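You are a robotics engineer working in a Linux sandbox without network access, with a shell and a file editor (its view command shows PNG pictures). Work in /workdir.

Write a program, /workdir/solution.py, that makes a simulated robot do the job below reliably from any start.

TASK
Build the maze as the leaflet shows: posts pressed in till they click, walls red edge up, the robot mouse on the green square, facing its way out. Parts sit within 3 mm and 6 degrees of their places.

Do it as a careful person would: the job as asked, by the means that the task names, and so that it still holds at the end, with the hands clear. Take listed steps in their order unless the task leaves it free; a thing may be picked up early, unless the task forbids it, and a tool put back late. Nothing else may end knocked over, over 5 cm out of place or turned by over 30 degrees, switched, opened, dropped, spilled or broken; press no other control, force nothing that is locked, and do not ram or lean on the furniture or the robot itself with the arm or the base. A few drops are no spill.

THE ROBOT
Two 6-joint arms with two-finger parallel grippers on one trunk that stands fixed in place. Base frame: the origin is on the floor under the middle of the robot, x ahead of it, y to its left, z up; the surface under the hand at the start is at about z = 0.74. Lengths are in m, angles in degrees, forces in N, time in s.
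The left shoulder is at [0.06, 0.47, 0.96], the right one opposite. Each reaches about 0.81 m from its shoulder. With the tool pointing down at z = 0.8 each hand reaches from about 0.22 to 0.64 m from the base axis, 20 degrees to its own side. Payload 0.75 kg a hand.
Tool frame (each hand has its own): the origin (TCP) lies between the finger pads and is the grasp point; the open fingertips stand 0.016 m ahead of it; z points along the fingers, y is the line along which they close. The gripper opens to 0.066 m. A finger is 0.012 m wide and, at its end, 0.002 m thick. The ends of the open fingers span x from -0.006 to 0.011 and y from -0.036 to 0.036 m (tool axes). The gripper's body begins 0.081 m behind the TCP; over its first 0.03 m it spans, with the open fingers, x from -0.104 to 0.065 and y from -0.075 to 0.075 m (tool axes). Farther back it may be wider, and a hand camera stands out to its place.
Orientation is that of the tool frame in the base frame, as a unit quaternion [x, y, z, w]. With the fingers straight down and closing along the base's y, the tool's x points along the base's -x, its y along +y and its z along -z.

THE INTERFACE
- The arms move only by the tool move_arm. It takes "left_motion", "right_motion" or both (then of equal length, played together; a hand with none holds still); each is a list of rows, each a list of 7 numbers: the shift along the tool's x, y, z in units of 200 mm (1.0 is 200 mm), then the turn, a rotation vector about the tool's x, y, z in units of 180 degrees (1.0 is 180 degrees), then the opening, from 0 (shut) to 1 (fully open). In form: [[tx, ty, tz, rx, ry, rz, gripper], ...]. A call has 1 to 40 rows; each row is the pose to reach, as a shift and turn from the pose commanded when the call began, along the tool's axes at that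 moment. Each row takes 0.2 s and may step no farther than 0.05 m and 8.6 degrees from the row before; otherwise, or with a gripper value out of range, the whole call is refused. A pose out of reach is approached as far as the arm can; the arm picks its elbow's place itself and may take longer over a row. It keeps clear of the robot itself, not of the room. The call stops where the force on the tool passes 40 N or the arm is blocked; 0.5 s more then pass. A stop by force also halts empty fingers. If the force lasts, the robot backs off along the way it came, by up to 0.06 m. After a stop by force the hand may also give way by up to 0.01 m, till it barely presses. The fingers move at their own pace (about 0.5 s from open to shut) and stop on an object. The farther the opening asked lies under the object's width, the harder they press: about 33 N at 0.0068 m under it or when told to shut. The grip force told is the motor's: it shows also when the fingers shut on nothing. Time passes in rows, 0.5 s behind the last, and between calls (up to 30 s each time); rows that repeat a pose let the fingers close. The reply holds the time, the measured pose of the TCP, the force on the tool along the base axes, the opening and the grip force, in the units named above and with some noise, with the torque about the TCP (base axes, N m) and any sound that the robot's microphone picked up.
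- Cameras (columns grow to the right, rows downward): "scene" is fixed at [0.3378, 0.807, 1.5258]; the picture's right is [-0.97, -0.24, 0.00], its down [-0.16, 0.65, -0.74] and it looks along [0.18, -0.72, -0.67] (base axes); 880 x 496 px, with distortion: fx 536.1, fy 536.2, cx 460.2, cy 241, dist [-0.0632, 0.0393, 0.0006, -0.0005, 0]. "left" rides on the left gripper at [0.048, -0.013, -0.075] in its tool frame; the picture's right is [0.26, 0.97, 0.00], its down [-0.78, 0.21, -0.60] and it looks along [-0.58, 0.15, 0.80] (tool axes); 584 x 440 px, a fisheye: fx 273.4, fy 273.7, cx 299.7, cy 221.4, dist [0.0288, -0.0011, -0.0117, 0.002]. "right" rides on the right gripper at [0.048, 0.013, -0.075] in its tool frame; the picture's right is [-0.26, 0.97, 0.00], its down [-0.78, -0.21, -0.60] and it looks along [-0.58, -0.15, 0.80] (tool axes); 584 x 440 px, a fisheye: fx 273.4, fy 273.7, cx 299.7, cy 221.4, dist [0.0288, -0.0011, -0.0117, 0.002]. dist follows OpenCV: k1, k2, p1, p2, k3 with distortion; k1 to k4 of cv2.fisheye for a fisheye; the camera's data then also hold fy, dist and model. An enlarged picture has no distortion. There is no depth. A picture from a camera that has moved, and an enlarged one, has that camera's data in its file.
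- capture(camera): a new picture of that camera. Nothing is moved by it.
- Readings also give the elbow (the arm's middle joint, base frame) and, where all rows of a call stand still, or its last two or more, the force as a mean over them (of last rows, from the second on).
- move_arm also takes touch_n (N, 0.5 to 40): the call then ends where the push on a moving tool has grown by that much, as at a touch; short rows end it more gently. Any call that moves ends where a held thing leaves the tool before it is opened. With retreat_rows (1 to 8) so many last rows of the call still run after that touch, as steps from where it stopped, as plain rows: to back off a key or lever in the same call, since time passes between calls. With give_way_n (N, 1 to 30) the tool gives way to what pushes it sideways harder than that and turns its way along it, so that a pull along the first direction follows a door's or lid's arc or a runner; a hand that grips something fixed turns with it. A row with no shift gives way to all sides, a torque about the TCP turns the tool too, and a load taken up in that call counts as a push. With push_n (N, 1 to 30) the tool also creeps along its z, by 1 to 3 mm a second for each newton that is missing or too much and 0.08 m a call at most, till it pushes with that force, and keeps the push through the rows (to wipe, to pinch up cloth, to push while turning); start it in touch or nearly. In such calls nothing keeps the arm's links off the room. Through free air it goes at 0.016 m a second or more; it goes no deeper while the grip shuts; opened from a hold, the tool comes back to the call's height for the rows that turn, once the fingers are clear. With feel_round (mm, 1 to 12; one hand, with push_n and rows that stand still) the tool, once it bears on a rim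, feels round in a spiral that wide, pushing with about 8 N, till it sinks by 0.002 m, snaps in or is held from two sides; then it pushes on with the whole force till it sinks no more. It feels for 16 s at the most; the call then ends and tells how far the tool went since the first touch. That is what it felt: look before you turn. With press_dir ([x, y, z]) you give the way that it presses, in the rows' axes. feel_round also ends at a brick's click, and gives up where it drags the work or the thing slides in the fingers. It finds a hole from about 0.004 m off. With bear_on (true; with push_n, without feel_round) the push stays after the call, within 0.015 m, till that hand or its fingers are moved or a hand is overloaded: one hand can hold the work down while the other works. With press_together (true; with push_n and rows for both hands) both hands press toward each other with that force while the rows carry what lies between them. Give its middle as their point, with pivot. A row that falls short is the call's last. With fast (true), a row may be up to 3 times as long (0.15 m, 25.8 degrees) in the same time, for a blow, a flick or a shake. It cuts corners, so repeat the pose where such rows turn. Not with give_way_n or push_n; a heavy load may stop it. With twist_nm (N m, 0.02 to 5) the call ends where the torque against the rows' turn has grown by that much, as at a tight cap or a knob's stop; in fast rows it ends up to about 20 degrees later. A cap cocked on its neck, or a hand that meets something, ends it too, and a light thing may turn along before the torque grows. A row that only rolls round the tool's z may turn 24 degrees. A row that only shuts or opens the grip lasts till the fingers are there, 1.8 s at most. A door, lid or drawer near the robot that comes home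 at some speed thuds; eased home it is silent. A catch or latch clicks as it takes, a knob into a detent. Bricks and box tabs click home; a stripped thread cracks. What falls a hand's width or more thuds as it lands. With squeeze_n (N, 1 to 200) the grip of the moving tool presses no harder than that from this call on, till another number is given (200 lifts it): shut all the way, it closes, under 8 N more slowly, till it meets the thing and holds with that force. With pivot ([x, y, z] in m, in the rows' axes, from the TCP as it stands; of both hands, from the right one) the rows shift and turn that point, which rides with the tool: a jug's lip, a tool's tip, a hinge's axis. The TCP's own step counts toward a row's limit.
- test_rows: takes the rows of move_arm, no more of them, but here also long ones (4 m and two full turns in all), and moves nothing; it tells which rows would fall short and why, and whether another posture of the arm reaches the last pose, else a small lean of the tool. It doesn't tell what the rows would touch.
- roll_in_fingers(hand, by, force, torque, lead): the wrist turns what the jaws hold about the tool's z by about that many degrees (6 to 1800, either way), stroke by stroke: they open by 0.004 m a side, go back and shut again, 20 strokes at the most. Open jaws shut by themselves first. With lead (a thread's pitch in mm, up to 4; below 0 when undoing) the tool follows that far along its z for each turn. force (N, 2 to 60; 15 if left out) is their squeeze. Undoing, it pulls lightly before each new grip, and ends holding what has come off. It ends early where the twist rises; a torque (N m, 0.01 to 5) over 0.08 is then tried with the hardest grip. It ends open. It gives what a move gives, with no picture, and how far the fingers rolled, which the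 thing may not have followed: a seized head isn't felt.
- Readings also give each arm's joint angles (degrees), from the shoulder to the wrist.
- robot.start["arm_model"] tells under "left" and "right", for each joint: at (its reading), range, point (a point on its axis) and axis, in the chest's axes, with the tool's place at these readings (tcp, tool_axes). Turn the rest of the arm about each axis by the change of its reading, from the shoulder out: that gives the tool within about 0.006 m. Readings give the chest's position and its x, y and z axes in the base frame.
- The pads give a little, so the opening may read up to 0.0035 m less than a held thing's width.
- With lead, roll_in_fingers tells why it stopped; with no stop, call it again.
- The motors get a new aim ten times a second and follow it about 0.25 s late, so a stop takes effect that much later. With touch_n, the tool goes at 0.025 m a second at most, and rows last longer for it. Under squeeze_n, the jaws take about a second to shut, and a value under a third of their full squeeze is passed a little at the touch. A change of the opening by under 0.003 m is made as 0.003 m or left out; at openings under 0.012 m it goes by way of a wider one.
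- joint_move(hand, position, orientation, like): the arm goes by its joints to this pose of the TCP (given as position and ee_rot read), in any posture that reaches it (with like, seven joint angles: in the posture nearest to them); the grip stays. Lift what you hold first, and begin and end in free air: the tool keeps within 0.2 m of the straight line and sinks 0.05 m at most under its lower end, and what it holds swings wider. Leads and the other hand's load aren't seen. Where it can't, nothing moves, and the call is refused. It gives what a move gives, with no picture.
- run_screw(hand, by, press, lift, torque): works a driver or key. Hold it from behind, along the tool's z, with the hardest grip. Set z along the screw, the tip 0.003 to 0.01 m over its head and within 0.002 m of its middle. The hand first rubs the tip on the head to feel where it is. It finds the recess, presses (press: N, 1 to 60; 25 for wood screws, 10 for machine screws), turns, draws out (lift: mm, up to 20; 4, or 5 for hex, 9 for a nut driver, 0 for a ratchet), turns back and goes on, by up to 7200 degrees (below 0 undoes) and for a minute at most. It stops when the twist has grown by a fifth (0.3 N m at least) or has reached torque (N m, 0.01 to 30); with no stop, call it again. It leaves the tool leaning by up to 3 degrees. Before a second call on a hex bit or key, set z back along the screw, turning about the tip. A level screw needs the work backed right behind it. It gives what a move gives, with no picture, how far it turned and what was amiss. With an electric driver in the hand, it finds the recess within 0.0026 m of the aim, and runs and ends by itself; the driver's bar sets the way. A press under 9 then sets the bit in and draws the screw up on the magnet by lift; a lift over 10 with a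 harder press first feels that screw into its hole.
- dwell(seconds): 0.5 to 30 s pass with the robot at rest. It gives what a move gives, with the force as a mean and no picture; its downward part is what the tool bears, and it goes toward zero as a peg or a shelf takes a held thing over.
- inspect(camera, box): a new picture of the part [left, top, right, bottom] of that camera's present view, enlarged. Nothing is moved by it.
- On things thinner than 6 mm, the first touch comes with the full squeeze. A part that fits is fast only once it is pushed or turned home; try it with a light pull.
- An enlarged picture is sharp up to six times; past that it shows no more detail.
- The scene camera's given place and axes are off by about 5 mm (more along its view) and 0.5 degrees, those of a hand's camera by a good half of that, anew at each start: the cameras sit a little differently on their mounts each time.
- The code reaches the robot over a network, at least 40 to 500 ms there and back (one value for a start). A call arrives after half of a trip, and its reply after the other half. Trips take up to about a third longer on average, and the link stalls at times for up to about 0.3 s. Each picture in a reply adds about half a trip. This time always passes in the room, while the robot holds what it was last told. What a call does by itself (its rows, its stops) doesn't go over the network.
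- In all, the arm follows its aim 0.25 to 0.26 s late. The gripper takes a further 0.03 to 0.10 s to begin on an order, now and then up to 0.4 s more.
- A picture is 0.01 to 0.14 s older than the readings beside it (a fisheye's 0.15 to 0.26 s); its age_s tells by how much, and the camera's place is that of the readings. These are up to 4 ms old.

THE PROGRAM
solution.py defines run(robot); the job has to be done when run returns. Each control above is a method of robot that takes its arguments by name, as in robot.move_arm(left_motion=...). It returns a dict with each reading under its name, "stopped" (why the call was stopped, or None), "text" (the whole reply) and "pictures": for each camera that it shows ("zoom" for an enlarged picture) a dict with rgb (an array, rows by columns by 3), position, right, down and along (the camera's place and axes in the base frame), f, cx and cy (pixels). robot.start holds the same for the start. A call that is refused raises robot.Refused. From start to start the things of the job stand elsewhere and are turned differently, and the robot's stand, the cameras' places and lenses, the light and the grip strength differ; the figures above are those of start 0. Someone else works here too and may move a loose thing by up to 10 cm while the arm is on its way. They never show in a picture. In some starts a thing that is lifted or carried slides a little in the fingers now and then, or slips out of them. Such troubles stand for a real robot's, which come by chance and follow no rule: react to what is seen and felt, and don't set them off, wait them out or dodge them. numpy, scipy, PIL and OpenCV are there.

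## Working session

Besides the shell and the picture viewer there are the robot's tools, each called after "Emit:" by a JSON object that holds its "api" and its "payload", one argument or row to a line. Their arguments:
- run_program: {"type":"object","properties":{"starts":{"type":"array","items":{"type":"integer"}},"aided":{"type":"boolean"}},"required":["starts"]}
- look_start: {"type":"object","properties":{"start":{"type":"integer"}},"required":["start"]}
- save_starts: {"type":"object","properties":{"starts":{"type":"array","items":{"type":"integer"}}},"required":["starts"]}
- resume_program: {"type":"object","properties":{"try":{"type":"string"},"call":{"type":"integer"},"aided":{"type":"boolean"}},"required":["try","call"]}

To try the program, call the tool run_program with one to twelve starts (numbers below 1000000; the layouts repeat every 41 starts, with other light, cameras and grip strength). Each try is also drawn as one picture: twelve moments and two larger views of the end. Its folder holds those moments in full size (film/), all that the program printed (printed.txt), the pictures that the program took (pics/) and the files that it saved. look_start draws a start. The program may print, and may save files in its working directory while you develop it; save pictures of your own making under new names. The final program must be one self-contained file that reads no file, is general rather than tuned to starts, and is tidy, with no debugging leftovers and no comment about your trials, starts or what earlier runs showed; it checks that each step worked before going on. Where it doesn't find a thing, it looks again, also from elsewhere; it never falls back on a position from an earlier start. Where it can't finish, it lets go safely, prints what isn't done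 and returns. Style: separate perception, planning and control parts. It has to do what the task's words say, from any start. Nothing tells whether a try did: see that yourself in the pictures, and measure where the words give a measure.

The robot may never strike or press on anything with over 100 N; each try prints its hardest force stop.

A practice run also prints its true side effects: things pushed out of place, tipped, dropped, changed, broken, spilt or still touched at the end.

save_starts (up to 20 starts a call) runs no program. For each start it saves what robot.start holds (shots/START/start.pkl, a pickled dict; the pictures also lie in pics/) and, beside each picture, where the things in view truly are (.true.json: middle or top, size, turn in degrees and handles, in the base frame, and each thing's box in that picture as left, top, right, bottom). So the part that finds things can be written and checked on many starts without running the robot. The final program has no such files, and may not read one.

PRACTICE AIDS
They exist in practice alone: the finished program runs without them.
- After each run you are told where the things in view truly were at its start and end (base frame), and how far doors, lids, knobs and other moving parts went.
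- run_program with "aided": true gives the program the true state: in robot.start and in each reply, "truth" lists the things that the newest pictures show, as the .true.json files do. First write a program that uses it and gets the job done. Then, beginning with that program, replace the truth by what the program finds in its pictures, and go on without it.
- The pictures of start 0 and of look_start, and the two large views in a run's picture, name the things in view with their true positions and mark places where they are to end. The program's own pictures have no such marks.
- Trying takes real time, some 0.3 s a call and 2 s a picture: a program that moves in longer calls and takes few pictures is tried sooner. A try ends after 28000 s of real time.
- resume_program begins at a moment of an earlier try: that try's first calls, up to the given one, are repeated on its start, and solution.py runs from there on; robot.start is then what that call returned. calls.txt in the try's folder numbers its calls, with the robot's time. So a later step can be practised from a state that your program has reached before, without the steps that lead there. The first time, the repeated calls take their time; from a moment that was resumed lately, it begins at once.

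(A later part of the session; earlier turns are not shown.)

```bash
cd /workdir; cat src/00_head.py src/10_kit.py
```

```text
"""Build the practice maze: posts, walls, goal beacon and robot mouse.

All poses are 4 x 4 matrices in the board frame: its origin lies in the middle
of the maze floor, x points from the green square's row to the gold square's
row, y towards the green square's side and z up.  Lengths are in metres.
"""
import functools
import itertools

import cv2
import numpy as np
from scipy.spatial import ConvexHull
from scipy.spatial.transform import Rotation

MM = 1e-3
DEG = np.pi / 180
EX, EY, EZ = np.eye(3)


class Trouble(Exception):
    """Something did not work, but may be tried again."""


class Hopeless(Exception):
    """The job cannot be finished."""


# ----------------------------------------------------------------------------
# Geometry
# ----------------------------------------------------------------------------

def rot(vector):
    return cv2.Rodrigues(np.asarray(vector, float))[0]


def rotvec(matrix):
    return Rotation.from_matrix(matrix).as_rotvec()


def pose(position=(0, 0, 0), rotation=None):
    T = np.eye(4)
    T[:3, 3] = position
    if rotation is not None:
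        T[:3, :3] = rotation
    return T


def upright(position, yaw=0.0):
    return pose(position, rot(yaw * EZ))


def inv(T):
    return pose(-T[:3, :3].T @ T[:3, 3], T[:3, :3].T)


def apply(T, points):
    return np.asarray(points) @ T[:3, :3].T + T[:3, 3]


def exp6(x):
    return pose(x[:3], rot(x[3:]))


def log6(T):
    return np.r_[T[:3, 3], rotvec(T[:3, :3])]


def gap6(goal, T):
    """Shift and turn (about T's origin, in outer axes) that take T to goal."""
    return np.r_[goal[:3, 3] - T[:3, 3], rotvec(goal[:3, :3] @ T[:3, :3].T)]


def nudged(T, x):
    return pose(T[:3, 3] + x[:3], rot(x[3:]) @ T[:3, :3])


def scattered(T, spread, count):
    """The pose and others around it."""
    offsets = np.random.default_rng(0).normal(size=(count - 1, 6)) * spread
    return [T] + [nudged(T, offset) for offset in offsets]


def apart(A, B):
    """The distance and the angle between two poses."""
    return np.linalg.norm(gap6(A, B).reshape(2, 3), axis=1)


def raised(T, height):
    return pose(height * EZ) @ T


def unit(v):
    return v / (np.linalg.norm(v, axis=-1, keepdims=True) + 1e-12)


def yaw_of(T):
    return np.arctan2(T[1, 0], T[0, 0])


def tilt_of(T):
    return np.arccos(np.clip(T[2, 2], -1, 1))


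def wrap(angle, period=2 * np.pi):
    return (angle + period / 2) % period - period / 2


def orthonormal(columns):
    u, _, v = np.linalg.svd(np.array(columns, float).T)
    return u @ v


def facing(direction):
    """Axes whose z points along the direction."""
    side = unit(np.cross([0.8, 0.6, 0.01], direction))
    return np.array([side, np.cross(unit(direction), side), unit(direction)]).T


def turned_about(T, point, vector):
    return pose(point, rot(vector)) @ pose(-point) @ T


def tool_pose(position, heading, lean=0.0, roll=0.0):
    """Fingers down, then leaning towards the heading and rolled about it."""
    turn = rot(heading * EZ) @ rot(roll * EX) @ rot(-lean * EY)
    return pose(position, turn @ np.diag([-1.0, 1.0, -1.0]))


class Solid:
    """A convex body, as the hull of its corners."""

    def __init__(self, corners, planes=None):
        self.corners = np.array(corners, float)
        if planes is None:
            planes = np.unique(np.round(ConvexHull(self.corners).equations, 7), axis=0)
        self.planes = planes
        self.low, self.high = self.corners.min(0), self.corners.max(0)

    def at(self, T):
        return Solid(apply(T, self.corners), self.planes @ inv(T))

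    def heights(self, points):
        """How far each point lies outside each face's plane."""
        return points @ self.planes[:, :3].T + self.planes[:, 3]


def box(xs, ys, zs):
    """A solid from its spans in millimetres."""
    return Solid(np.array(list(itertools.product(xs, ys, zs))) * MM)


def placed(T, solids):
    return [solid.at(T) for solid in solids]


def turned(*profile):
    """An upright round solid from pairs of radius and height in millimetres."""
    angles = np.arange(0, 360, 15) * DEG
    return Solid(np.array([(r * np.cos(a), r * np.sin(a), z) for a in angles for r, z in profile]) * MM)


def bevelled(spans, bevel):
    """A box with its edges cut off."""
    inner = np.array(spans) + [bevel, -bevel]
    return Solid(np.vstack([box(*np.where(axis[:, None], spans, inner)).corners for axis in np.eye(3)]))


def slab(profile, ys):
    """Eight corners in the order of box, from four pairs of x and z and a span of y."""
    return np.array([(x, y, z) for pair in (profile[:2], profile[2:]) for y in ys for x, z in pair]) * MM


def skin(corners, counts):
    """Points all over a body with eight corners, given in the order of box."""
    shares = np.array([share for share in itertools.product(*(np.linspace(0, 1, n) for n in counts))
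                       if 0 in share or 1 in share])
    weights = [np.where(corner, shares, 1 - shares).prod(1) for corner in itertools.product((0, 1), repeat=3)]
    return np.transpose(weights) @ corners


def distances(points, solids, limit):
    """How far each point is at least from the solids, up to a limit."""
    result = np.full(len(points), limit)
    low, high = points.min(0, initial=9) - limit, points.max(0, initial=-9) + limit
    x, y, z = points.T.copy()
    for solid in solids:
        if (solid.low < high).all() and (solid.high > low).all():
            a, b = solid.low - limit, solid.high + limit
            near = np.flatnonzero((x > a[0]) & (x < b[0]) & (y > a[1]) & (y < b[1]) & (z > a[2]) & (z < b[2]))
            result[near] = np.minimum(result[near], solid.heights(points[near]).max(1))
    return result


# ----------------------------------------------------------------------------
# The kit and its leaflet
# ----------------------------------------------------------------------------

PITCH = 90 * MM
HEIGHT = 40 * MM
TABLE = -12 * MM

# Grid points are (column, row) as in the leaflet's view from above.  Within a
# step the far places come first, since the hands reach over the near ones.
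POST_HOLES = [(3, 2), (2, 2), (3, 1), (1, 2), (2, 1), (1, 1)]
WALL_LINES = [((0, 2), (1, 2)), ((1, 1), (2, 1)), ((1, 0), (1, 1)),
              ((2, 2), (2, 3)), ((2, 2), (3, 2)), ((3, 1), (3, 2))]
GREEN_CELL = (0.5, 0.5)
GOLD_CELL = (2.5, 2.5)

RED, GREEN = (1, -1, 0), (-1, 1, 0)
ANY = (0, 0, 0)
WHITE, BLACK, GOLD, BLUE = (0, 0.3, 0.7), (-0.3, -0.7, -0.3), (0.5, 0.5, -1), (-1, 0, 1)


def grid(column, row, z=0.0):
    return np.array([(row - 1.5) * PITCH, (2 - column) * PITCH, z])


def wall_place(a, b):
    return upright((grid(*a) + grid(*b)) / 2, 0 if a[0] == b[0] else 90 * DEG)


def line(a, b, inward, colour, count):
    """Edge samples, one a row: point, direction, way into the face, colour."""
    a, b = np.array(a, float), np.array(b, float)
    points = a + np.outer((np.arange(count) + 0.5) / count, b - a)
    return np.hstack([points, np.tile(np.r_[unit(b - a), inward, colour], (count, 1))])


def rectangle(centre, hx, hy, colour, nx, ny, side=1):
    c, rows = np.array(centre, float), []
    for s in (-1, 1):
        rows.append(line(c + [-0.85 * hx, s * hy, 0], c + [0.85 * hx, s * hy, 0], -s * side * EY, colour, nx))
        rows.append(line(c + [s * hx, -0.85 * hy, 0], c + [s * hx, 0.85 * hy, 0], -s * side * EX, colour, ny))
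    return np.vstack(rows)


def moved(T, edges):
    R = T[:3, :3].T
    return np.hstack([apply(T, edges[:, :3]), edges[:, 3:6] @ R, edges[:, 6:9] @ R, edges[:, 9:]])


def post_top(count):
    ribs = [rectangle((a * 5.1 * MM, b * 5.1 * MM, HEIGHT), 1.9 * MM, 1.9 * MM, RED, count, count)
            for a in (-1, 1) for b in (-1, 1)]
    return np.vstack(ribs + [rectangle((0, 0, HEIGHT), 3.3 * MM, 3.3 * MM, RED, count, count)])


def crease(a, b, count):
    """Samples of an edge without a known colour, between points in millimetres."""
    return line(np.array(a) * MM, np.array(b) * MM, 0 * EX, ANY, count)


def repeated(rows, times):
    """The edges and their copies, turned evenly about the vertical."""
    return np.vstack([moved(upright((0, 0, 0), 2 * np.pi * k / times), np.vstack(rows)) for k in range(times)])


def socket(centre):
    c = centre + 0.1 * MM * EZ
    return np.vstack([rectangle(c, 6.6 * MM, 6.6 * MM, WHITE, 4, 4),
                      rectangle(c, 3.6 * MM, 3.6 * MM, WHITE, 3, 3, side=-1)])


RIM_POSTS = [(i, j) for i in range(5) for j in range(4) if (i, j) not in POST_HOLES]
RIM_WALLS = ([((i, j), (i, j + 1)) for i in (0, 4) for j in range(3)]
             + [((i, j), (i + 1, j)) for j in (0, 3) for i in range(4)])


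def board_edges():
    rows = [socket(grid(*hole)) for hole in POST_HOLES + [GOLD_CELL]]
    rows += [moved(pose(grid(*point)), post_top(1)) for point in RIM_POSTS]
    for ends in RIM_WALLS:
        T = wall_place(*ends)
        rows.append(moved(T, rectangle((0, 0, HEIGHT), 40 * MM, 5.9 * MM, RED, 12, 0)))
        s = -np.sign(T[:3, 1] @ T[:3, 3])
        rows.append(moved(T, line((-34 * MM, s * 6 * MM, 0), (34 * MM, s * 6 * MM, 0), EZ, WHITE, 8)))
    for cell, colour in ((GREEN_CELL, GREEN), (GOLD_CELL, GOLD)):
        rows.append(rectangle(grid(*cell, 0.1 * MM), 33 * MM, 33 * MM, colour, 12, 12))
    return np.vstack(rows)


def patch(centre, length, width):
    """Points all over a level rectangle, from millimetres."""
    shares = np.linspace(-0.45, 0.45, 25)
    return (np.array(list(itertools.product(length * shares, width * shares[::3], [0]))) + centre) * MM


BOARD_EDGES = board_edges()
BOARD_PATTERN = [(RED, np.vstack([apply(wall_place(*ends), patch((0, 0, 40), 90, 12)) for ends in RIM_WALLS])),
                 (GREEN, grid(*GREEN_CELL) + patch((0, 0, 0), 66, 66))]
RIM_SOLIDS = ([box((x - 6, x + 6), (-186, 186), (0, 40)) for x in (-135, 135)]
              + [box((-141, 141), (y - 6, y + 6), (0, 40)) for y in (-180, 180)])

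PEG_EDGES = repeated([crease((3.45, 3.45, -7), (3.45, 3.45, 0), 5), crease((3.45, -3, -7.5), (3.45, 3, -7.5), 4),
                      crease((2.45, -2, -9), (2.45, 2, -9), 3)], 4)
PEG_SOLID = Solid(np.vstack([box((-3.45, 3.45), (-3.45, 3.45), (-7.5, 0)).corners,
                             box((-2.45, 2.45), (-2.45, 2.45), (-9, 0)).corners]))
POST_EDGES = np.vstack([post_top(3), PEG_EDGES, repeated(
    [crease((7, 7, 1), (7, 7, 39), 20)]
    + [crease((7, y, 1), (7, y, 37), 10) for y in (-2.1, 2.1)]
    + [crease((7, y * 2.6, 0), (7, y * 6.6, 0), 4) for y in (-1, 1)], 4)])
POST_SOLIDS = ([box((a * 2.1, a * 7), (b * 2.1, b * 7), (0, 38)) for a in (-1, 1) for b in (-1, 1)]
               + [box((-3.45, 3.45), (-3.45, 3.45), (0, 40)), PEG_SOLID])
WALL_EDGES = np.vstack([rectangle((0, 0, HEIGHT), 37.5 * MM, 5.9 * MM, RED, 20, 5), repeated(
    [crease((-35, 6, 0), (35, 6, 0), 16)]
    + [crease((x, 6, 3), (x, 6, 39), 8) for x in (-37.5, 37.5)]
    + [crease((41, y, 3), (41, y, 39), 6) for y in (-1.6, 1.6)], 2)])
WALL_SOLIDS = [box((-37.5, 37.5), (-6, 6), (0, 40)), box((-41, 41), (-1.6, 1.6), (0, 40))]


def ring(radius, z, count):
    """Samples of a level circle, in millimetres."""
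    return repeated([crease((radius, -1, z), (radius, 1, z), 1)], count)


def outline(corners, z, colour, spacing):
    """Samples of a level, anticlockwise polygon of one colour, in millimetres."""
    corners = np.array([(x, y, z) for x, y in corners]) * MM
    return np.vstack([line(a, b, unit(np.cross(EZ, b - a)), colour, int(np.linalg.norm(b - a) / (spacing * MM)))
                      for a, b in zip(corners, np.roll(corners, -1, 0))])


def mirrored(half):
    return half + [(x, -y) for x, y in half[::-1] if y]


class Contour:
    """The outline of a rounded solid, which depends on where the eye is."""

    def __init__(self, solid, colour):
        hull, rows, planes = ConvexHull(solid.corners), [], []
        for face, neighbours in enumerate(hull.neighbors):
            for corner, other in enumerate(neighbours):
                a, b = hull.points[np.delete(hull.simplices[face], corner)]
                if face < other and not np.allclose(*hull.equations[[face, other]]):
                    count = 1 + int(np.linalg.norm(b - a) / (2 * MM))
                    rows.append(line(a, b, unit(hull.points.mean(0) - a), colour, count))
                    planes += [hull.equations[[face, other]]] * count
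        self.rows, self.planes = np.vstack(rows), np.array(planes)

    def edges(self, eye):
        facing = self.planes @ np.r_[eye, 1] > 0
        return self.rows[facing[:, 0] != facing[:, 1]]


BEACON_SOLIDS = [turned((12, 0), (12, 30)), turned((3.45, 0), (3.45, -7), (2.5, -8.7), (1, -9.5)),
                 turned((10, 30), (10, 36), (8.6, 41), (5, 44.6), (1, 45.9))]
BEACON_EDGES = np.vstack([ring(12, 0, 36), ring(12, 30, 36), ring(10, 30, 24)])
BEACON_CONTOURS = [Contour(solid, ANY) for solid in BEACON_SOLIDS]

AXLES = [pose((-11 * MM, 0, 10.8 * MM), rot(angle * DEG * EX)) for angle in (90, -90)]
WHEELS = [turned((10.2, 14.5), (11.1, 15.6), (11.1, 19.3), (10.2, 20.4)).at(axle) for axle in AXLES]
BATTERY = bevelled([(-23, 6.8), (-9.9, 9.9), (16.9, 31.4)], 0.9)
MOUSE_PLATE = mirrored([(-25, -14.5), (1, -14.5), (7, -19), (17, -19), (28, -10)])
MOUSE_SOLIDS = WHEELS + [BATTERY, box((-21, -2), (-13.5, 13.5), (5, 17)), box((-25, 1), (-14.5, 14.5), (2.3, 5)),
                         box((9, 24), (-15, 15), (5, 9)), box((18, 22), (-2, 2), (0, 3)),
                         Solid(np.array([(x, y, z) for x, y in MOUSE_PLATE[1:-1] for z in (2.3, 5)]) * MM)]
MOUSE_EDGES = np.vstack([outline(mirrored([(-19.1, -2.6), (-9.5, -2.6), (-9.5, -7.5), (3.1, 0)]), 31.8, (1, 0.5, 0), 1.5)]
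                        + [outline(MOUSE_PLATE, z, GREEN, 6) for z in (2.3, 5)]
                        + [moved(axle, ring(7.1, 20.5, 16)) for axle in AXLES])
MOUSE_CONTOURS = [Contour(BATTERY, BLUE)] + [Contour(wheel, BLACK) for wheel in WHEELS]

# The fingers pinch with their very tips, at this point of the tool frame.
PINCH = np.array([3.2, 0, 15.5]) * MM
FINGERTIP = np.array([9, 0, 17]) * MM


class Kind:
    """A sort of part: its looks, its shape and where it can be pinched.

    Its frame lies in the middle of its body's underside.  The pattern is what
    it shows from above.  Each pinch is x and z, the hand's heading, the width
    and how risky it is, in millimetres and degrees.
    """

    def __init__(self, name, count, creases, contours, solids, turns, pattern, pinches):
        self.name, self.count, self.solids, self.pattern = name, count, solids, pattern
        self.creases, self.contours = creases, contours
        self.glimpse = {RED: 0.2, BLUE: -0.1, GOLD: -1}[pattern[0][0]]
        self.twins = np.array([upright((0, 0, 0), 2 * np.pi * k / turns) for k in range(turns)])
        points = np.vstack([solid.corners for solid in solids] + [creases[:, :3]])
        self.points = points[np.unique(np.round(points / (4 * MM)), axis=0, return_index=True)[1]]
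        self.middle = (points.min(0) + points.max(0)) / 2
        depth = -min(solid.low[2] for solid in solids)
        self.pegged = depth > 1 * MM
        self.peg = depth * self.pegged
        leans = np.arange(-180, 180, 5) * DEG
        self.grasps = np.array([tool_pose((x * MM, 0, z * MM), heading * DEG, lean) @ pose(-PINCH)
                                for x, z, heading, _, _ in pinches for lean in leans])
        self.widths = np.repeat([pinch[3] * MM for pinch in pinches], len(leans))
        self.risks = np.repeat([pinch[4] for pinch in pinches], len(leans))

    def like(self, T, other):
        """Of the poses that look the same as T, the one nearest to the other."""
        return min(T @ self.twins, key=lambda twin: apart(twin, other)[1])

    def edges(self, eye):
        """The edges as seen from the eye; a red top has no colour from below."""
        edges = np.vstack([self.creases] + [contour.edges(eye) for contour in self.contours])
        if eye[2] < HEIGHT + 0.15 * np.linalg.norm(eye):
            edges[(edges[:, 9:] == RED).all(1), 9:] = ANY
        return edges


POST = Kind("post", 6, POST_EDGES, [], POST_SOLIDS, 4, [(RED, patch((0, 0, 40), 12, 12))],
            [(0, z, heading, width, risk + more) for heading, width, risk in ((0, 14, 0), (45, 19.8, 9))
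             for z, more in ((30, 0), (20, 0.5), (8, 1))])
WALL = Kind("wall", 6, WALL_EDGES, [], WALL_SOLIDS, 2, [(RED, patch((0, 0, 40), 75, 12))],
            [(x, z, 0, 12, (x / 31) ** 2) for x in (-31, -16, 0, 16, 31) for z in (31, 24)])
BEACON = Kind("beacon", 1, BEACON_EDGES, BEACON_CONTOURS, BEACON_SOLIDS, 24, [(GOLD, patch((0, 0, 14), 20, 20))],
              [(0, z, 0, 24, 0) for z in (8, 12, 16, 26)] + [(0, 34, 0, 20, 1)])
MOUSE = Kind("mouse", 1, MOUSE_EDGES, MOUSE_CONTOURS, MOUSE_SOLIDS, 1, [(BLUE, patch((-8, 0, 26), 30, 20))],
             [(x, 27, heading, 20, 0) for heading in (0, 180) for x in (-7, 0)]
             + [(-8, 25, heading, 30, 0.5) for heading in (90, 270)])
KINDS = [POST, WALL, BEACON, MOUSE]
```

```bash
cd /workdir; cat src/25_finders.py
```

```text
# How far a part may be from where it is expected, as shift and turn.
RESTING = np.array([5 * MM, 5 * MM, 1.5 * MM, 0.4 * DEG, 0.4 * DEG, 6 * DEG])
HELD = np.array([4 * MM, 1 * MM, 4 * MM, 2 * DEG, 10 * DEG, 2 * DEG])
ASKEW = np.repeat([3 * MM, 3 * DEG], 3)
TUMBLED = np.repeat([6 * MM, 10 * DEG], 3)


def fit_part(kind, view, starts, spread, solids, reach, others=()):
    """The best fit of a part from several starting poses, searching reach metres around."""
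    def model(T, eye):
        return kind.edges(apply(inv(T), eye)), placed(T, kind.solids) + solids

    eye, middle = view.pose[:3, 3], apply(starts[0], kind.middle)
    between = np.linspace(eye, middle, 30)
    solids = [solid for solid in solids if solid.heights(between).max(1).min() < 60 * MM]
    scale = view.lens.focal[0] / np.linalg.norm(eye - middle)
    reaches = [int(np.clip(share * reach * scale, 3, 24)) for share in (1, 0.5, 0.25, 0.1)]
    best = None
    for start in starts:
        best = better(best, fit_edges([view, *others], start, model, spread, reaches))
        if best.convinces(0.85):
            break
    return best


def refit_part(kind, view, expected, spread, solids, pivot=None):
    """Fit a part near where it is expected, and search wider while the fit is poor."""
    fit, about = None, pose(apply(expected, kind.middle) if pivot is None else pivot)
    for size, count in ((0.3, 8), (1, 24), (2.5, 60)):
        starts = [T @ inv(about) @ expected for T in scattered(about, size * spread, count)]
        fit = better(fit, fit_part(kind, view, starts, spread, solids, 4 * MM))
        if fit.convinces(0.7):
            break
    if not fit.convinces(0.8):
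        slides = [fit.pose @ pose(way * shift * axis) for shift in np.arange(5, 41, 5) * MM
                  for way in (1, -1) for axis in (EX, EZ)]
        fit = better(fit, fit_part(kind, view, slides, spread, solids, 4 * MM))
    return fit


def held_part(kind, view, mount, expected):
    """The pose of a part in the tool frame: it may have slid or swung between the pads."""
    camera, view.pose = view.pose, mount
    fit = refit_part(kind, view, expected, HELD, [], PINCH)
    view.pose = camera
    return fit


def standing_parts(kind, count, view, centre, solids):
    """Poses of upright parts of a kind around the centre that the solids do not account for."""
    yaws = np.arange(0, 360 // len(kind.twins), 5 if kind is WALL else 15) * DEG
    mark = kind.pattern[0][1].mean(0)
    centre = np.r_[centre[:2], 0.0 if kind.pegged else TABLE]
    pattern = [(colour, points - mark * [1, 1, 0]) for colour, points in kind.pattern]
    poses, failures = [], 0
    for match in colour_matches(view, centre, 0.25, 1.5 * MM, pattern, yaws):
        spot = apply(match, mark[2] * EZ)
        behind = spot + 12 * MM * unit(spot - view.pose[:3, 3])
        if view.covered(behind[None], solids)[0] or distances(spot[None], solids, 10 * MM)[0] < 5 * MM:
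            continue
        turns = [0] if kind is WALL else yaws
        starts = [T @ upright((0, 0, 0), turn) @ pose(-mark * [1, 1, 0])
                  for T in scattered(match, RESTING * [1, 1, 0, 0, 0, 0], max(24 // len(turns), 5)) for turn in turns]
        fit = fit_part(kind, view, starts, RESTING, solids, 5 * MM)
        fit = fit_part(kind, view, scattered(fit.pose, 0.3 * RESTING, 4), RESTING, solids, 3 * MM)
        keep('spot', (kind.name, fit.pose, fit.agree, fit.seen, shows(view, kind.pattern, fit.pose)))  # dbg
        if fit.convinces(0.72, 55) and shows(view, kind.pattern, fit.pose) > 0.25:
            poses.append(upright(np.r_[fit.pose[:2, 3], centre[2]], yaw_of(fit.pose)))
            solids = solids + placed(poses[-1], kind.solids)
            trace('  spot', kind.name, fit.pose[:3, 3] / MM, yaw_of(fit.pose) / DEG, fit.agree, fit.seen)  # dbg
        else:
            failures += 1
        if failures > 4 or len(poses) == count:
            break
    return poses


class Outlines:
    """A kind's edges as they look from every side, for finding a part that lies anyhow.

    They are matched against small maps of the picture, one for each direction of an edge.
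    """

    CELL, SIZE, MARGIN, WAYS, SAMPLES = 2 * MM, 96, 24, 8, 48
    FULL, UNKNOWN = 5, 2

    def __init__(self, kind):
        self.kind, turns, cells, weights = kind, [], [], []
        sector = 2 * np.pi / len(kind.twins)
        for up in np.arange(-84, 90, 12) * DEG:
            for around in np.linspace(0, sector, 1 + int(sector * np.cos(up) / (12 * DEG)), endpoint=False):
                axes = facing(-np.r_[np.cos(up) * np.cos(around), np.cos(up) * np.sin(around), np.sin(up)])
                places, angles, length = self._sketch(axes)
                for spin in np.arange(0, 360, 10) * DEG:
                    x, y = (np.round(places @ rot(spin * EZ)[:2, :2].T / self.CELL).astype(int) + self.MARGIN).T
                    way = np.round((angles + spin) / np.pi * self.WAYS).astype(int) % self.WAYS
                    turns.append(rot(spin * EZ) @ axes.T)
                    cells.append((way * self.SIZE + y) * self.SIZE + x)
                    weights.append(length ** 0.3)
        self.turns, self.cells, self.weights = np.array(turns), np.array(cells), np.array(weights)

    def _sketch(self, axes, distance=0.26):
        """Evenly spread samples of the edges seen along the axes' z, and how long those edges are."""
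        eye = self.kind.middle - distance * axes[:, 2]
        edges = self.kind.edges(eye)
        edges = moved(inv(pose(eye, axes)), edges[~hidden(edges[:, :3], eye, self.kind.solids)])
        edges = edges[np.abs(edges[:, 5]) < 0.93]
        places, angles = distance * edges[:, :2] / edges[:, 2:3], np.arctan2(edges[:, 4], edges[:, 3])
        keys = np.round(np.c_[places / (4 * MM), angles % np.pi / (45 * DEG)])
        index = np.sort(np.unique(keys, axis=0, return_index=True)[1])
        chosen = index[np.linspace(0, len(index) - 1, self.SAMPLES).astype(int)]
        return places[chosen], angles[chosen], len(index)

    def _maps(self, view, tile, solids):
        """How well the picture, laid on the tile, shows an edge of each direction near each cell."""
        offsets = (np.arange(3 * self.SIZE) - 1 - 1.5 * self.SIZE) * self.CELL / 3
        points = apply(tile, np.stack(np.meshgrid(offsets, offsets, [0.0]), -1).reshape(-1, 3))
        uv, inside = view.pixels(points)
        image = cv2.GaussianBlur(view.sample(uv.reshape(len(offsets), -1, 2)), (0, 0), 0.7)
        gx, gy = (cv2.Sobel(image, -1, *order, scale=0.25) for order in ((1, 0), (0, 1)))
        behind = points.reshape(len(offsets), -1, 3)[1::3, 1::3].reshape(-1, 3)
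        behind = behind + 0.4 * (behind - view.pose[:3, 3])
        known = view.covered(behind, solids).reshape(self.SIZE, -1) | ~inside.reshape(len(offsets), -1)[1::3, 1::3]
        known = cv2.dilate(known.astype(np.uint8), np.ones((3, 3)))
        fresh = cv2.resize(1 - known, image.shape[:2], interpolation=cv2.INTER_NEAREST)
        strength, maps = np.sqrt((gx ** 2 + gy ** 2).sum(2)) + 1e-3, []
        for angle in np.arange(self.WAYS) * np.pi / self.WAYS:
            across = np.linalg.norm(gy * np.cos(angle) - gx * np.sin(angle), axis=2)
            answer = fresh * np.tanh(np.maximum(across - 4, 0) / 20) * (across / strength) ** 8
            answer = np.round(self.FULL * cv2.dilate(answer, np.ones((7, 7)))[1::3, 1::3])
            maps.append(np.maximum(answer, self.UNKNOWN * known))
        return np.array(maps, np.uint8)

    def matches(self, view, point, solids):
        """The best poses of a part near the point, with their scores."""
        tile = pose(point, facing(point - view.pose[:3, 3]))
        maps, span = self._maps(view, tile, solids), self.SIZE - 2 * self.MARGIN
        if (maps > self.UNKNOWN).any(0).sum() < 150:
            return []
        windows = np.lib.stride_tricks.sliding_window_view(np.append(maps, maps[0]), span * self.SIZE)
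        sums = np.array([windows[cells].sum(0, np.uint8).reshape(span, -1)[:, :span] for cells in self.cells])
        sums = sums.reshape(len(sums), -1)
        scores = (sums.max(1) / self.SAMPLES - self.UNKNOWN) * self.weights
        result = []
        for n in scores.argsort()[::-1][:60]:
            y, x = (np.array(divmod(sums[n].argmax(), span)) - span / 2) * self.CELL
            result.append((scores[n], tile @ pose((x, y, 0), self.turns[n]) @ pose(-self.kind.middle)))
        return result


outlines = functools.lru_cache(maxsize=None)(Outlines)


def floor_under(points, solids):
    """The height of the table, the racks or the maze floor at the points."""
    return np.where(distances(points * [1, 1, 0] - 3 * MM * EZ, solids, 1 * MM) < 0, 0.0, TABLE)


def grounded(kind, T, eye, solids):
    """The pose moved along the line of sight until the part touches the floor."""
    points, ray = apply(T, kind.points), apply(T, kind.middle) - eye
    floor = floor_under(points.mean(0, keepdims=True), solids)[0]
    return pose(ray * (floor - points[:, 2].min()) / ray[2]) @ T


def settled(kind, T, eye, solids):
    """The pose, with a side that is nearly level and nearly on the floor made quite so."""
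    T = max(T @ kind.twins, key=lambda twin: np.abs(twin[2, :3]).max())
    normal = T[:3, np.abs(T[2, :3]).argmax()]
    lean = np.cross(normal * np.sign(normal[2]), EZ)
    if np.linalg.norm(lean) < 6 * DEG:
        T = turned_about(T, apply(T, kind.middle), lean)
    return min(grounded(kind, T, eye, solids), T, key=lambda other: apart(other, T)[0] or 7 * MM)


def colour_evidence(kind, view, T, solids):
    """Above zero where the view shows the part's colour as it should, below where it does not."""
    colour, points = kind.pattern[0]
    rise = unit(apply(inv(T), view.pose[:3, 3]) - points.mean(0))[2]
    points = apply(T, points)
    uv, inside = view.pixels(points)
    inside &= ~view.covered(points, solids)
    if rise < kind.glimpse or inside.mean() < 0.3:
        return 0.0
    return tint(view.sample(uv[None, inside]), colour).mean() - 0.2


def fallen_parts(kind, view, centre, solids):
    """Fits of what may be a part that lies anyhow around the centre, best first."""
    eye, standing = view.pose[:3, 3], [solid for solid in solids if solid.high[2] > 1 * MM]
    tiles = np.array([(x, y, 5) for x in range(-160, 161, 80) for y in range(-160, 161, 80)]) * MM + centre * [1, 1, 0]
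    tiles = tiles[view.pixels(tiles)[1] & (np.linalg.norm(tiles - eye, axis=1) < 1.7 * eye[2])]
    matches = [match for tile in tiles for match in outlines(kind).matches(view, tile, standing)]
    starts = []
    for score, T in sorted(matches, key=lambda match: -match[0]):
        T = grounded(kind, T, eye, solids)
        near = [other for other in starts if np.linalg.norm(apply(other, kind.middle) - apply(T, kind.middle)) < 15 * MM]
        if len(starts) < 40 and len(near) < 14 and all(apart(kind.like(T, other), other)[1] > 20 * DEG for other in near):
            starts.append(T)
    fits = [fit_part(kind, view, [T], TUMBLED, solids, 7 * MM) for T in starts]
    fits = [fit_part(kind, view, scattered(fit.pose, 0.4 * TUMBLED, 8), TUMBLED, solids, 4 * MM)
            for fit in sorted(fits, key=lambda fit: -fit.agree * fit.share)[:10]]
    return sorted(fits, key=lambda fit: -fit.agree * fit.share)


class Part:
    """One part of the kit, as last seen."""

    def __init__(self, kind):
        self.kind, self.pose, self.missing = kind, None, True
        self.hand, self.held, self.width = None, None, 0.0
        self.clicked = False

    def solids(self):
        if self.missing:
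            return []
        return placed(self.hand.tool @ self.held if self.hand else self.pose, self.kind.solids)

    def lose(self):
        if self.hand:
            self.pose = self.hand.tool @ self.held
        self.hand, self.missing = None, True


class Scene:
    """What is known of the table."""

    def __init__(self):
        self.parts = [Part(kind) for kind in KINDS for _ in range(kind.count)]
        leaflet = [(x + 0.45 * z, y, z) for x in (0.18, 0.3) for y in (-0.19, 0.19) for z in (TABLE, 0.26)]
        self.fixtures = RIM_SOLIDS + [box((-900, 900), (-900, 900), (-100, -12)),
                                      box((-150, 150), (-205, 205), (-12, 0)), Solid(leaflet)]

    def solids(self, without=None):
        return self.fixtures + [solid for part in self.parts if part is not without for solid in part.solids()]

    def missing(self):
        return [part for part in self.parts if part.missing]

    def discover(self, view, centre):
        """Take in the missing parts that stand in the view."""
        for kind in KINDS:
            missing = [part for part in self.missing() if part.kind is kind]
            poses = standing_parts(kind, len(missing), view, centre, self.solids()) if missing else []
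            for part, T in zip(missing, poses):
                if kind.pegged and part.pose is None:
                    self.fixtures.append(box((-28, 28), (-28, 28), (-12, 0)).at(T))
                part.pose, part.missing = T, False
```

```bash
cd /workdir; cat src/60_job.py
```

```text
# ----------------------------------------------------------------------------
# The job
# ----------------------------------------------------------------------------

# Stances of the left hand, as position, heading and lean: high over the table
# in the base frame, and then all around the board.
TABLE_HEIGHT = 0.74
OVERVIEWS = [((.44, .15, 1.0), -45, 25), ((.46, .08, 1.02), -20, 10), ((.38, .2, 1.0), -10, 35),
             ((.48, .25, 1.0), -80, 30)]
CALIBRATION_STANCES = [((-.12, .12, .16), -40, 10), ((-.1, .1, .13), -5, 20), ((-.08, .1, .13), -80, 25),
                       ((-.08, .05, .12), -85, 50), ((-.04, .04, .12), -40, 50), ((-.04, .1, .12), 0, 45),
                       ((-.12, .1, .11), -20, -10), ((-.06, .14, .12), -110, 10), ((-.1, .05, .11), -45, 25)]
LOOKOUTS = [(0, 0.3), (0.15, 0.32), (0.15, -0.29), (0, -0.29), (-0.16, -0.27), (-0.16, 0.3), (-0.22, 0), (0, 0),
            (0.05, 0.45), (0.05, -0.45)]
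CLEARING = np.array([-0.21, 0, TABLE])


class Step:
    """One part's place in the leaflet, and the part that fills it."""

    def __init__(self, kind, where, place):
        self.kind, self.place, self.name = kind, place, f"{kind.name} {where}"
        self.part, self.route, self.done, self.tries = None, None, False, 0

    def met(self, T, slack=0.0):
        """Whether a part at T sits in this place."""
        gap = gap6(T, self.kind.like(self.place.pose, T))
        level = abs(gap[2]) < (3.5 * MM if self.kind is POST else 2 * MM) + slack
        turn = gap[3:5] if self.kind is BEACON else gap[3:]
        return level and np.linalg.norm(gap[:2]) < 1.8 * MM + slack and np.linalg.norm(turn) < 4 * DEG


def leaflet():
    return ([Step(POST, f"at {point}", hole(grid(*point), POST)) for point in POST_HOLES]
            + [Step(WALL, f"from {a} to {b}", slots(wall_place(a, b))) for a, b in WALL_LINES]
            + [Step(BEACON, "on the gold square", hole(grid(*GOLD_CELL), BEACON)),
               Step(MOUSE, "on the green square", Place(pose(grid(*GREEN_CELL) - 0.5 * MM * EX)))])


class Builder:
    """Carries out the leaflet's steps and checks each of them."""

    def __init__(self, robot):
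        self.robot, self.scene, self.steps = robot, Scene(), leaflet()
        self.hands = left, right = [Hand(robot, name) for name in ("left", "right")]
        left.other, right.other = right, left
        self.meetings = meeting_poses([(-0.16, 0, 0.1)])

    # Getting ready

    def prepare(self):
        for hand in self.hands:
            hand.jump(hand.chain.forward(hand.home)[0])
        for hand in self.hands:
            self.find_bearings(hand)
            self.calibrate(hand)
            self.park(hand)
        self.scene.fixtures.append(box((-400, 215), (-700, 700), (0, 855)).at(self.hands[0].model.base))

    def find_bearings(self, hand):
        """Look for the board from high above the table."""
        for stance in OVERVIEWS:
            hand.travel([hand.solve(hand.stance(*stance))[0]], rest=3)
            view = hand.picture()
            fit = find_board(view, TABLE_HEIGHT)
            trace('first', fit and (fit.agree, fit.seen))  # dbg
            if fit:
                base = upright((0, 0, 0), yaw_of(fit.pose @ inv(view.told)))
                base[:3, 3] = fit.pose[:3, 3] - (base @ view.told)[:3, 3]
                hand.model.restart(base)
                hand.model.add(hand.q, fit)
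                return
        raise Trouble(f"the {hand.name} hand's camera does not find the maze base")

    def calibrate(self, hand):
        """Learn the arm's errors by looking at the board from many sides."""
        for stance in 2 * CALIBRATION_STANCES:
            self.go(hand, hand.solve(hand.stance(*stance))[0], rest=3)
            whole, fit = hand.picture(), None
            for whole.pose in scattered(whole.pose, np.repeat([3 * MM, 1 * DEG], 3), 5):
                fit = better(fit, register([whole], RIM_SOLIDS, 0.02, 0.1, (16, 10, 6, 3)))
            middle = hand.picture(apply(hand.tool, PINCH))
            whole.pose = middle.pose = fit.pose
            fit = register([whole, middle], RIM_SOLIDS, 0.02, 0.1, (4, 3))
            trace('cal', fit.agree, fit.seen, gap6(fit.pose, hand.model.camera(hand.q))[:3] / MM)  # dbg
            if fit.convinces(0.6, 150):
                hand.model.add(hand.q, fit)
            if len(hand.model.sightings) > len(CALIBRATION_STANCES):
                m = hand.model; trace('calib', m.offsets / DEG, m.values[6:9] / MM, m.values[9:12] / DEG, log6(inv(m.base))[:3] / MM, log6(inv(m.base))[3:] / DEG)  # dbg
                return
        raise Trouble(f"the {hand.name} hand's camera does not see the maze base well enough")

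    # Moving about

    def load(self, hand):
        return next((part for part in self.scene.parts if part.hand is hand), None)

    def obstacles(self, hand):
        other = hand.other
        near = other.shape.solids(other.tool, other.opening) if other.model.sightings else []
        return self.scene.solids(self.load(hand)) + near

    def way(self, hand, q):
        part = self.load(hand)
        return way_there(hand, q, self.obstacles(hand), apply(part.held, part.kind.points) if part else None)

    def go(self, hand, q, rest=0):
        hand.travel(self.way(hand, q), rest=rest)

    def reach(self, hand, tool, rest=0):
        """Go to a pose, ending with an onward move."""
        q = hand.model.inverse(tool[None])[0]
        if not np.isfinite(q).all():
            raise Trouble(f"the {hand.name} hand does not reach so far")
        q = np.clip(q, hand.low, hand.high)
        hand.travel(self.way(hand, q - ONWARD) + [q], 0.025 if self.load(hand) else 0.04, rest)

    def hover(self, hand, tool, height, rest=3):
        """Go to where the way down to a pose begins."""
        inward = -(3 * MM + SLANT * height) * hand.bearings(tool[:3, 3])[0]
        self.reach(hand, pose(inward) @ raised(tool, height), rest)

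    def park(self, hand):
        if np.abs(hand.q - hand.home).max() > 10 * DEG:
            self.go(hand, hand.home)

    # Looking

    def look_at(self, point, distance, heading=None):
        """Bring a free hand's camera over the point.  Returns that hand, if one gets there."""
        for hand in sorted(self.hands, key=lambda hand: -hand.side * point[1]):
            if not self.load(hand):
                self.park(hand.other)
                q = way_to_see(hand, point, distance, self.obstacles(hand), heading)
                if q is not None:
                    hand.opening = FULL_OPENING
                    self.go(hand, q, rest=3)
                    return hand
        return None

    def survey(self):
        """Look over the table until every part is accounted for, first where it was last."""
        last = [tuple(part.pose[:2, 3]) for part in self.scene.missing() if part.pose is not None]
        spots = sorted(last + LOOKOUTS, key=lambda spot: min((np.hypot(*np.subtract(spot, p)) for p in last), default=0))
        for heading, spot in itertools.product((None, 1, -1), spots):
            if not self.scene.missing():
                return
            point = np.r_[spot, 0.0]
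            hand = self.look_at(point, 0.26, heading)
            trace('survey', spot, heading, hand and hand.name)  # dbg
            if hand:
                self.scene.discover(hand.picture(point), point)
        if self.scene.missing():
            raise Hopeless(f"a {self.scene.missing()[0].kind.name} is nowhere to be seen")

    def orient(self, hand, view):
        """Correct where the hand is by the board's edges in its picture."""
        fit = register([view], self.scene.solids(), 1.5 * MM, 0.4 * DEG, (8, 5, 3))
        self.note = ('board', fit.agree, fit.seen, gap6(fit.pose, view.pose)[:3] / MM)  # dbg
        if fit.convinces(0.5, 40):
            hand.model.add(hand.q, fit)
            view.pose = hand.model.camera(hand.q)

    def locate(self, hand, part, spread):
        """See anew where a part is that the hand is about to take."""
        kind = part.kind
        view = hand.picture(apply(part.pose, kind.middle), 140 if kind is WALL else 90)
        if part.hand:
            view.blinds += part.hand.shape.solids(inv(view.pose) @ part.hand.tool, part.hand.width)
        fit = refit_part(kind, view, part.pose, spread, self.scene.solids(part))
        keep('locate', (vdump(view), kind.name, part.pose, fit.pose))  # dbg
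        trace('locate', kind.name, fit.agree, fit.seen, fit.pose[:3, 3] / MM, 'moved', gap6(fit.pose, part.pose) / [MM, MM, MM, DEG, DEG, DEG], true_gap(self.robot, kind, fit.pose))  # dbg
        if fit.convinces():
            part.pose = fit.pose
        return fit.convinces()

    def examine(self, hand, part):
        """See how the part sits in the fingers, and where the hand is over the board."""
        if hand.width < 0.5 * part.width:
            raise Trouble(f"the {part.kind.name} has slipped out of the {hand.name} hand")
        view = hand.picture((apply(hand.tool, PINCH) + apply(hand.tool @ part.held, np.zeros(3))) / 2)
        fit = held_part(part.kind, view, hand.model.mount, part.held)
        keep('held', (vdump(view), part.kind.name, hand.tool @ part.held, hand.tool @ fit.pose))  # dbg
        slip = gap6(fit.pose, part.held) / [MM, MM, MM, DEG, DEG, DEG]  # dbg
        if fit.convinces():
            part.held = fit.pose
        self.orient(hand, view)
        part.pose = hand.tool @ part.held
        trace('examine', fit.agree, fit.seen, 'slip', slip, *self.note, 'at', part.pose[:3, 3] / MM, true_gap(self.robot, part.kind, part.pose))  # dbg
        return fit.convinces()

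    def check(self, hand, part):
        """See where a part that was let go has come to rest."""
        kind = part.kind
        view = hand.picture(apply(part.pose, kind.middle), 140)
        self.orient(hand, view)
        solids = self.scene.solids(part)
        fit = fit_part(kind, view, scattered(part.pose, 0.3 * RESTING, 8), RESTING, solids, 4 * MM)
        if not fit.convinces(0.8):
            fit = better(fit, refit_part(kind, view, part.pose, ASKEW, solids))
        keep('check', (vdump(view), kind.name, part.pose, fit.pose))  # dbg
        trace('check', kind.name, fit.agree, fit.seen, fit.pose[:3, 3] / MM, 'moved', gap6(fit.pose, part.pose) / [MM, MM, MM, DEG, DEG, DEG], true_gap(self.robot, kind, fit.pose))  # dbg
        if not fit.convinces(0.45 if apart(fit.pose, part.pose)[0] < 4 * MM else 0.62):
            part.lose()
            raise Trouble(f"the {kind.name} is not where it was put")
        part.pose = fit.pose

    # Handling

    def take(self, hand, part, tool, opening, grasp, width):
        """Pick up a part that stands or lies somewhere."""
        self.park(hand.other)
        hand.opening = opening
        expected, planned = part.pose, inv(part.pose) @ tool
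        top = apply(part.pose, part.kind.points)[:, 2].max()
        height = top + 20 * MM + abs(tool[2, 1]) * opening / 2 - apply(tool, PINCH)[2]
        self.hover(hand, tool, height)
        if not self.locate(hand, part, RESTING):
            part.lose()
            raise Trouble(f"the {part.kind.name} is no longer there")
        if (apart(part.pose, expected) > [9 * MM, 9 * DEG]).any():
            raise Trouble(f"the {part.kind.name} has been moved")
        tool = part.pose @ planned
        if apart(tool, hand.tool)[1] > 2.5 * DEG:
            self.hover(hand, tool, height, rest=1)
        hand.descend(PINCH, apply(tool, PINCH), 1 * MM)
        self.clasp(hand, part, grasp, width)
        hand.draw(PINCH, [5 * MM, 13 * MM] if part.kind.pegged else [10 * MM])
        hand.glide(raised(hand.tool, 35 * MM), rest=2)
        self.examine(hand, part)

    def clasp(self, hand, part, grasp, width):
        tool = hand.tool  # dbg
        hand.grip(0.0)
        trace('clasp', hand.width / MM, width / MM, hand.force, gap6(hand.tool, tool)[:3] / MM)  # dbg
        if hand.width < 0.5 * width:
            raise Trouble(f"the {hand.name} hand missed the {part.kind.name}")
        part.hand, part.held, part.width = hand, inv(grasp), width

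    def put(self, hand, part, place, stop, opening):
        """Lower the part into its place and let go."""
        foot = -part.kind.peg * EZ
        end, axis = apply(stop, foot), stop[:3, 2]
        depth = place.pose[2, 3] + place.entry - stop[2, 3]
        mouth = end + depth * axis
        out, side, _ = hand.bearings(mouth)
        self.park(hand.other)
        before, hand.clicked = part.held, False
        for aside in np.array([0, 0, 1, -1, 0, 2, -2]) * MM:
            self.hover(hand, pose(depth * axis - 3 * MM * out) @ stop @ inv(part.held), 15 * MM)
            seen = self.examine(hand, part)
            if (apart(part.held, before) > [4 * MM, 5 * DEG]).any():
                raise Trouble(f"the {part.kind.name} has slid in the fingers")
            trace(' twist', gap6(stop, part.pose)[3:] / DEG)  # dbg
            if not seen or apart(stop, part.pose)[1] > 2 * DEG:
                continue
            point = apply(part.held, foot)
            if not place.entry:
                hand.descend(point, mouth + 1 * MM * EZ, 0.6 * MM)
                break
            hand.descend(point, mouth - 3 * MM * out + aside * side + 1 * MM * EZ, 0.7 * MM)
            if hand.feel_in(point, mouth + aside * side) and hand.sink(point, end[2], 8 * MM) < 4 * MM:
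                break
            hand.draw(point, np.arange(5 * MM, mouth[2] + 9 * MM - apply(hand.tool, point)[2], 7 * MM))
        else:
            raise Trouble(f"the {part.kind.name} does not go in")
        hand.grip(opening)
        trace('release')  # dbg
        part.hand, part.pose, part.clicked = None, part.kind.like(place.pose, stop), hand.clicked and part.kind is POST
        hand.draw(PINCH, [12 * MM])
        hand.glide(raised(hand.tool, 30 * MM), rest=3)
        self.check(hand, part)

    def press(self, part, strongest):
        """Press on a part's top with the shut fingertips, harder and harder until it clicks."""
        top = apply(part.pose, HEIGHT * EZ)
        hand, tool = way_to_press(self.hands, top, self.scene.solids(part))
        self.park(hand.other)
        hand.opening, hand.clicked = 0.0, False
        self.hover(hand, tool, 15 * MM, rest=1)
        hand.descend(FINGERTIP, top + 1.5 * MM * EZ, 1 * MM)
        hand.sink(FINGERTIP, top[2] - 1.5 * MM, 3 * MM)
        q = hand.q
        trace(' touch', (apply(hand.tool, FINGERTIP) - top) / MM, hand.force)  # dbg
        for force in range(6, strongest + 1, 5):
            if hand.clicked or hand.force[2] > 32:
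                break
            hand.push(FINGERTIP, -force * EZ, q)
            trace(' push', force, (apply(hand.tool, FINGERTIP) - top) / MM, hand.force, hand.clicked)  # dbg
        part.clicked = hand.clicked
        hand.push(FINGERTIP, -1 * EZ, q)
        hand.glide(raised(hand.tool, 30 * MM), rest=0 if part.clicked else 3)
        if not part.clicked:
            self.check(hand, part)

    def hand_over(self, giver, part, T, grasp, width):
        taker = giver.other
        self.park(taker)
        self.reach(giver, T @ inv(part.held), rest=3)
        before = part.held
        if not self.examine(giver, part) or (apart(part.held, before) > [4 * MM, 5 * DEG]).any():
            raise Trouble(f"the {part.kind.name} has slid in the fingers")
        taker.opening = width + 2 * GAP
        self.reach(taker, part.pose @ grasp @ pose(-HOVER * EZ), rest=3)
        if not self.locate(taker, part, ASKEW):
            raise Trouble(f"the {taker.name} hand does not see the {part.kind.name}")
        tool = part.pose @ grasp
        if apart(tool, taker.tool)[1] > 2.5 * DEG:
            self.reach(taker, tool @ pose(-HOVER * EZ))
        opening = part.width + 2 * GAP
        try:
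            for back, across in ((25 * MM, 2 * MM), (12 * MM, 1.5 * MM), (0, 1.2 * MM)):
                taker.settle(PINCH, apply(tool, PINCH) - back * tool[:3, 2], across + 0.1 * back)
            self.clasp(taker, part, grasp, width)
            giver.grip(opening)
        finally:
            empty = part.hand.other
            empty.glide(empty.tool @ pose(-HOVER * EZ))
        self.park(giver)
        self.examine(taker, part)

    def recover(self):
        """After a trouble, note what has slipped away and lift the hands clear."""
        reply = self.robot.dwell(seconds=1)
        for hand in self.hands:
            hand.read(reply)
            part = self.load(hand)
            if part and hand.width < 0.5 * part.width:
                part.lose()
            if apply(hand.tool, PINCH)[2] < HEIGHT + 15 * MM:
                hand.draw(PINCH, [6 * MM, 14 * MM])
                hand.glide(raised(hand.tool, 40 * MM))

    def let_go(self):
        """Lay down whatever is still held, in front of the board, and clear the hands."""
        for hand in self.hands:
            part = self.load(hand)
            if part:
                self.park(hand.other)
                points = np.vstack([apply(hand.tool @ part.held, part.kind.points), apply(hand.tool, hand.shape.points)])
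                lowest = points[points[:, 2].argmin()]
                tool = pose(CLEARING + 3 * MM * EZ - lowest) @ hand.tool
                self.hover(hand, tool, HOVER)
                hand.descend(PINCH, apply(tool, PINCH), 2 * MM)
                hand.grip(part.width + 2 * GAP)
                part.lose()
                hand.glide(raised(hand.tool, 60 * MM))
        for hand in self.hands:
            self.park(hand)

    # The leaflet's steps

    def relays(self, step):
        """Where the step's part may be set down on its way."""
        if step.kind is POST:
            return [other.place for other in self.steps if other.kind is POST and not other.part and other is not step]
        if step.kind is BEACON:
            return []
        return [Place(upright(CLEARING, yaw * DEG)) for yaw in range(0, 360 // len(step.kind.twins), 15)]

    def fetch(self, step):
        """Choose a part for the step, a hand and a grasp, and pick the part up."""
        kind, taken = step.kind, [other.part for other in self.steps]
        step.route = Route(self.hands, kind, step.place, self.relays(step), self.meetings, self.scene.solids(step.part))
        spares = [step.part] if step.part else [p for p in self.scene.parts if p.kind is kind and p not in taken]
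        pairs = [(hand, spare) for spare in spares for hand in self.hands]
        choices = [(hand, ways_to_take(hand, kind, spare.pose, self.scene.solids(spare), not kind.pegged))
                   for hand, spare in pairs]
        n, k = step.route.pick(choices)
        (hand, part), options = pairs[n], choices[n][1]
        step.part, part.pose, step.route.solids = part, options.parts[k], self.scene.solids(part)
        trace('== TAKE', kind.name, part.pose[:3, 3] / MM, describe(hand, options.tools[k]), apply(kind.grasps[k], PINCH) / MM, 'skew', np.linalg.norm(gap6(options.tools[k], part.pose @ kind.grasps[k])[3:]) / DEG, 'cost', options.costs[k])  # dbg
        self.take(hand, part, options.tools[k], options.openings[k], kind.grasps[k], kind.widths[k])
        checkpoint(self, 'taken')  # dbg

    def carry(self, step):
        """Take the part that is held one leg further: to its place, a relay or the other hand."""
        part = step.part
        hand, grasp = part.hand, inv(part.held)
        cost, place, stop, opening = step.route.put(hand, grasp, part.width)
        if np.isfinite(cost):
            trace('== PUT', part.kind.name, 'goal' if place is step.place else 'relay', stop[:3, 3] / MM, describe(hand, stop @ grasp), 'cost', cost)  # dbg
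            self.put(hand, part, place, stop, opening)
            return
        for depth in (1, 2):
            cost, T, new, width = step.route.handover(hand, grasp, part.width, depth)
            if np.isfinite(cost):
                trace('== HANDOVER', cost, describe(hand, T @ grasp), describe(hand.other, T @ new))  # dbg
                self.hand_over(hand, part, T, new, width)
                return
        raise Hopeless(f"the {part.kind.name} cannot be brought to its place as it is held")

    def advance(self, step):
        """Do the next thing that the step needs."""
        self.survey()
        part = step.part
        if not part:
            self.fetch(step)
        elif part.hand:
            self.carry(step)
        elif part.clicked:
            # A post that has clicked stays, even if it was only set down on its way.
            filled = min(self.steps, key=lambda other: apart(other.place.pose, part.pose)[0])
            step.part, filled.part, filled.done = None, part, True
        elif not step.met(part.pose, 0.4 * MM * step.tries):
            step.tries += step.met(part.pose, 3 * MM) and step.tries < 3
            self.fetch(step)
        elif step.kind is POST and step.tries < 3:
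            step.tries += 1
            self.press(part, 36)
        else:
            step.done = True

    def install(self, step):
        """Work at the step until it is done, with a limit to moves and to troubles."""
        troubles = 0
        for _ in range(40):
            try:
                self.advance(step)
            except Trouble as trouble:
                trace('TROUBLE', trouble)  # dbg
                print(f"{step.name}: {trouble}")
                self.recover()
                checkpoint(self, 'recovered')  # dbg
                troubles += 1
            if step.done:
                return
            if troubles > 12:
                break
        raise Hopeless(f"the {step.name} does not get into place")

    def review(self):
        """Look the finished maze over, and undo the steps whose parts are not in place."""
        unseen = list(self.steps)
        while unseen:
            step = unseen[0]
            hand = self.look_at(step.place.pose[:3, 3], 0.22)
            if not hand:
                raise Hopeless(f"no hand gets a view of the {step.name}")
            view = hand.picture(step.place.pose[:3, 3])
            self.orient(hand, view)
            for other in list(unseen):
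                part = other.part
                fit = fit_part(part.kind, view, scattered(part.pose, 0.2 * RESTING, 4), RESTING, self.scene.solids(part), 3 * MM)
                trace('review', other.name, fit.agree, fit.seen, gap6(fit.pose, other.kind.like(other.place.pose, fit.pose)) / [MM, MM, MM, DEG, DEG, DEG])  # dbg
                if fit.convinces(0.45 if other is step else 0.62, 20) and other.met(fit.pose, 1.2 * MM):
                    unseen.remove(other)
                elif other is step:
                    unseen.remove(other)
                    step.done = False
                    part.lose()

    def build(self):
        for _ in range(3):
            for step in self.steps:
                if not step.done:
                    self.install(step)
                    checkpoint(self, 'built')  # dbg
            self.review()
            if all(step.done for step in self.steps):
                return


def run(robot):
    builder = Builder(robot)
    try:
        builder.prepare()
        checkpoint(builder, 'prepared')  # dbg
        builder.build()
    except (Trouble, Hopeless, robot.Refused) as reason:
        print(f"Giving up: {reason}")
    try:
        builder.let_go()
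    except (Trouble, robot.Refused) as reason:
        print(f"The hands could not be cleared: {reason}")
    undone = [step.name for step in builder.steps if not step.done]
    print("Not done: " + ", ".join(undone) if undone else "The maze is built.")
```

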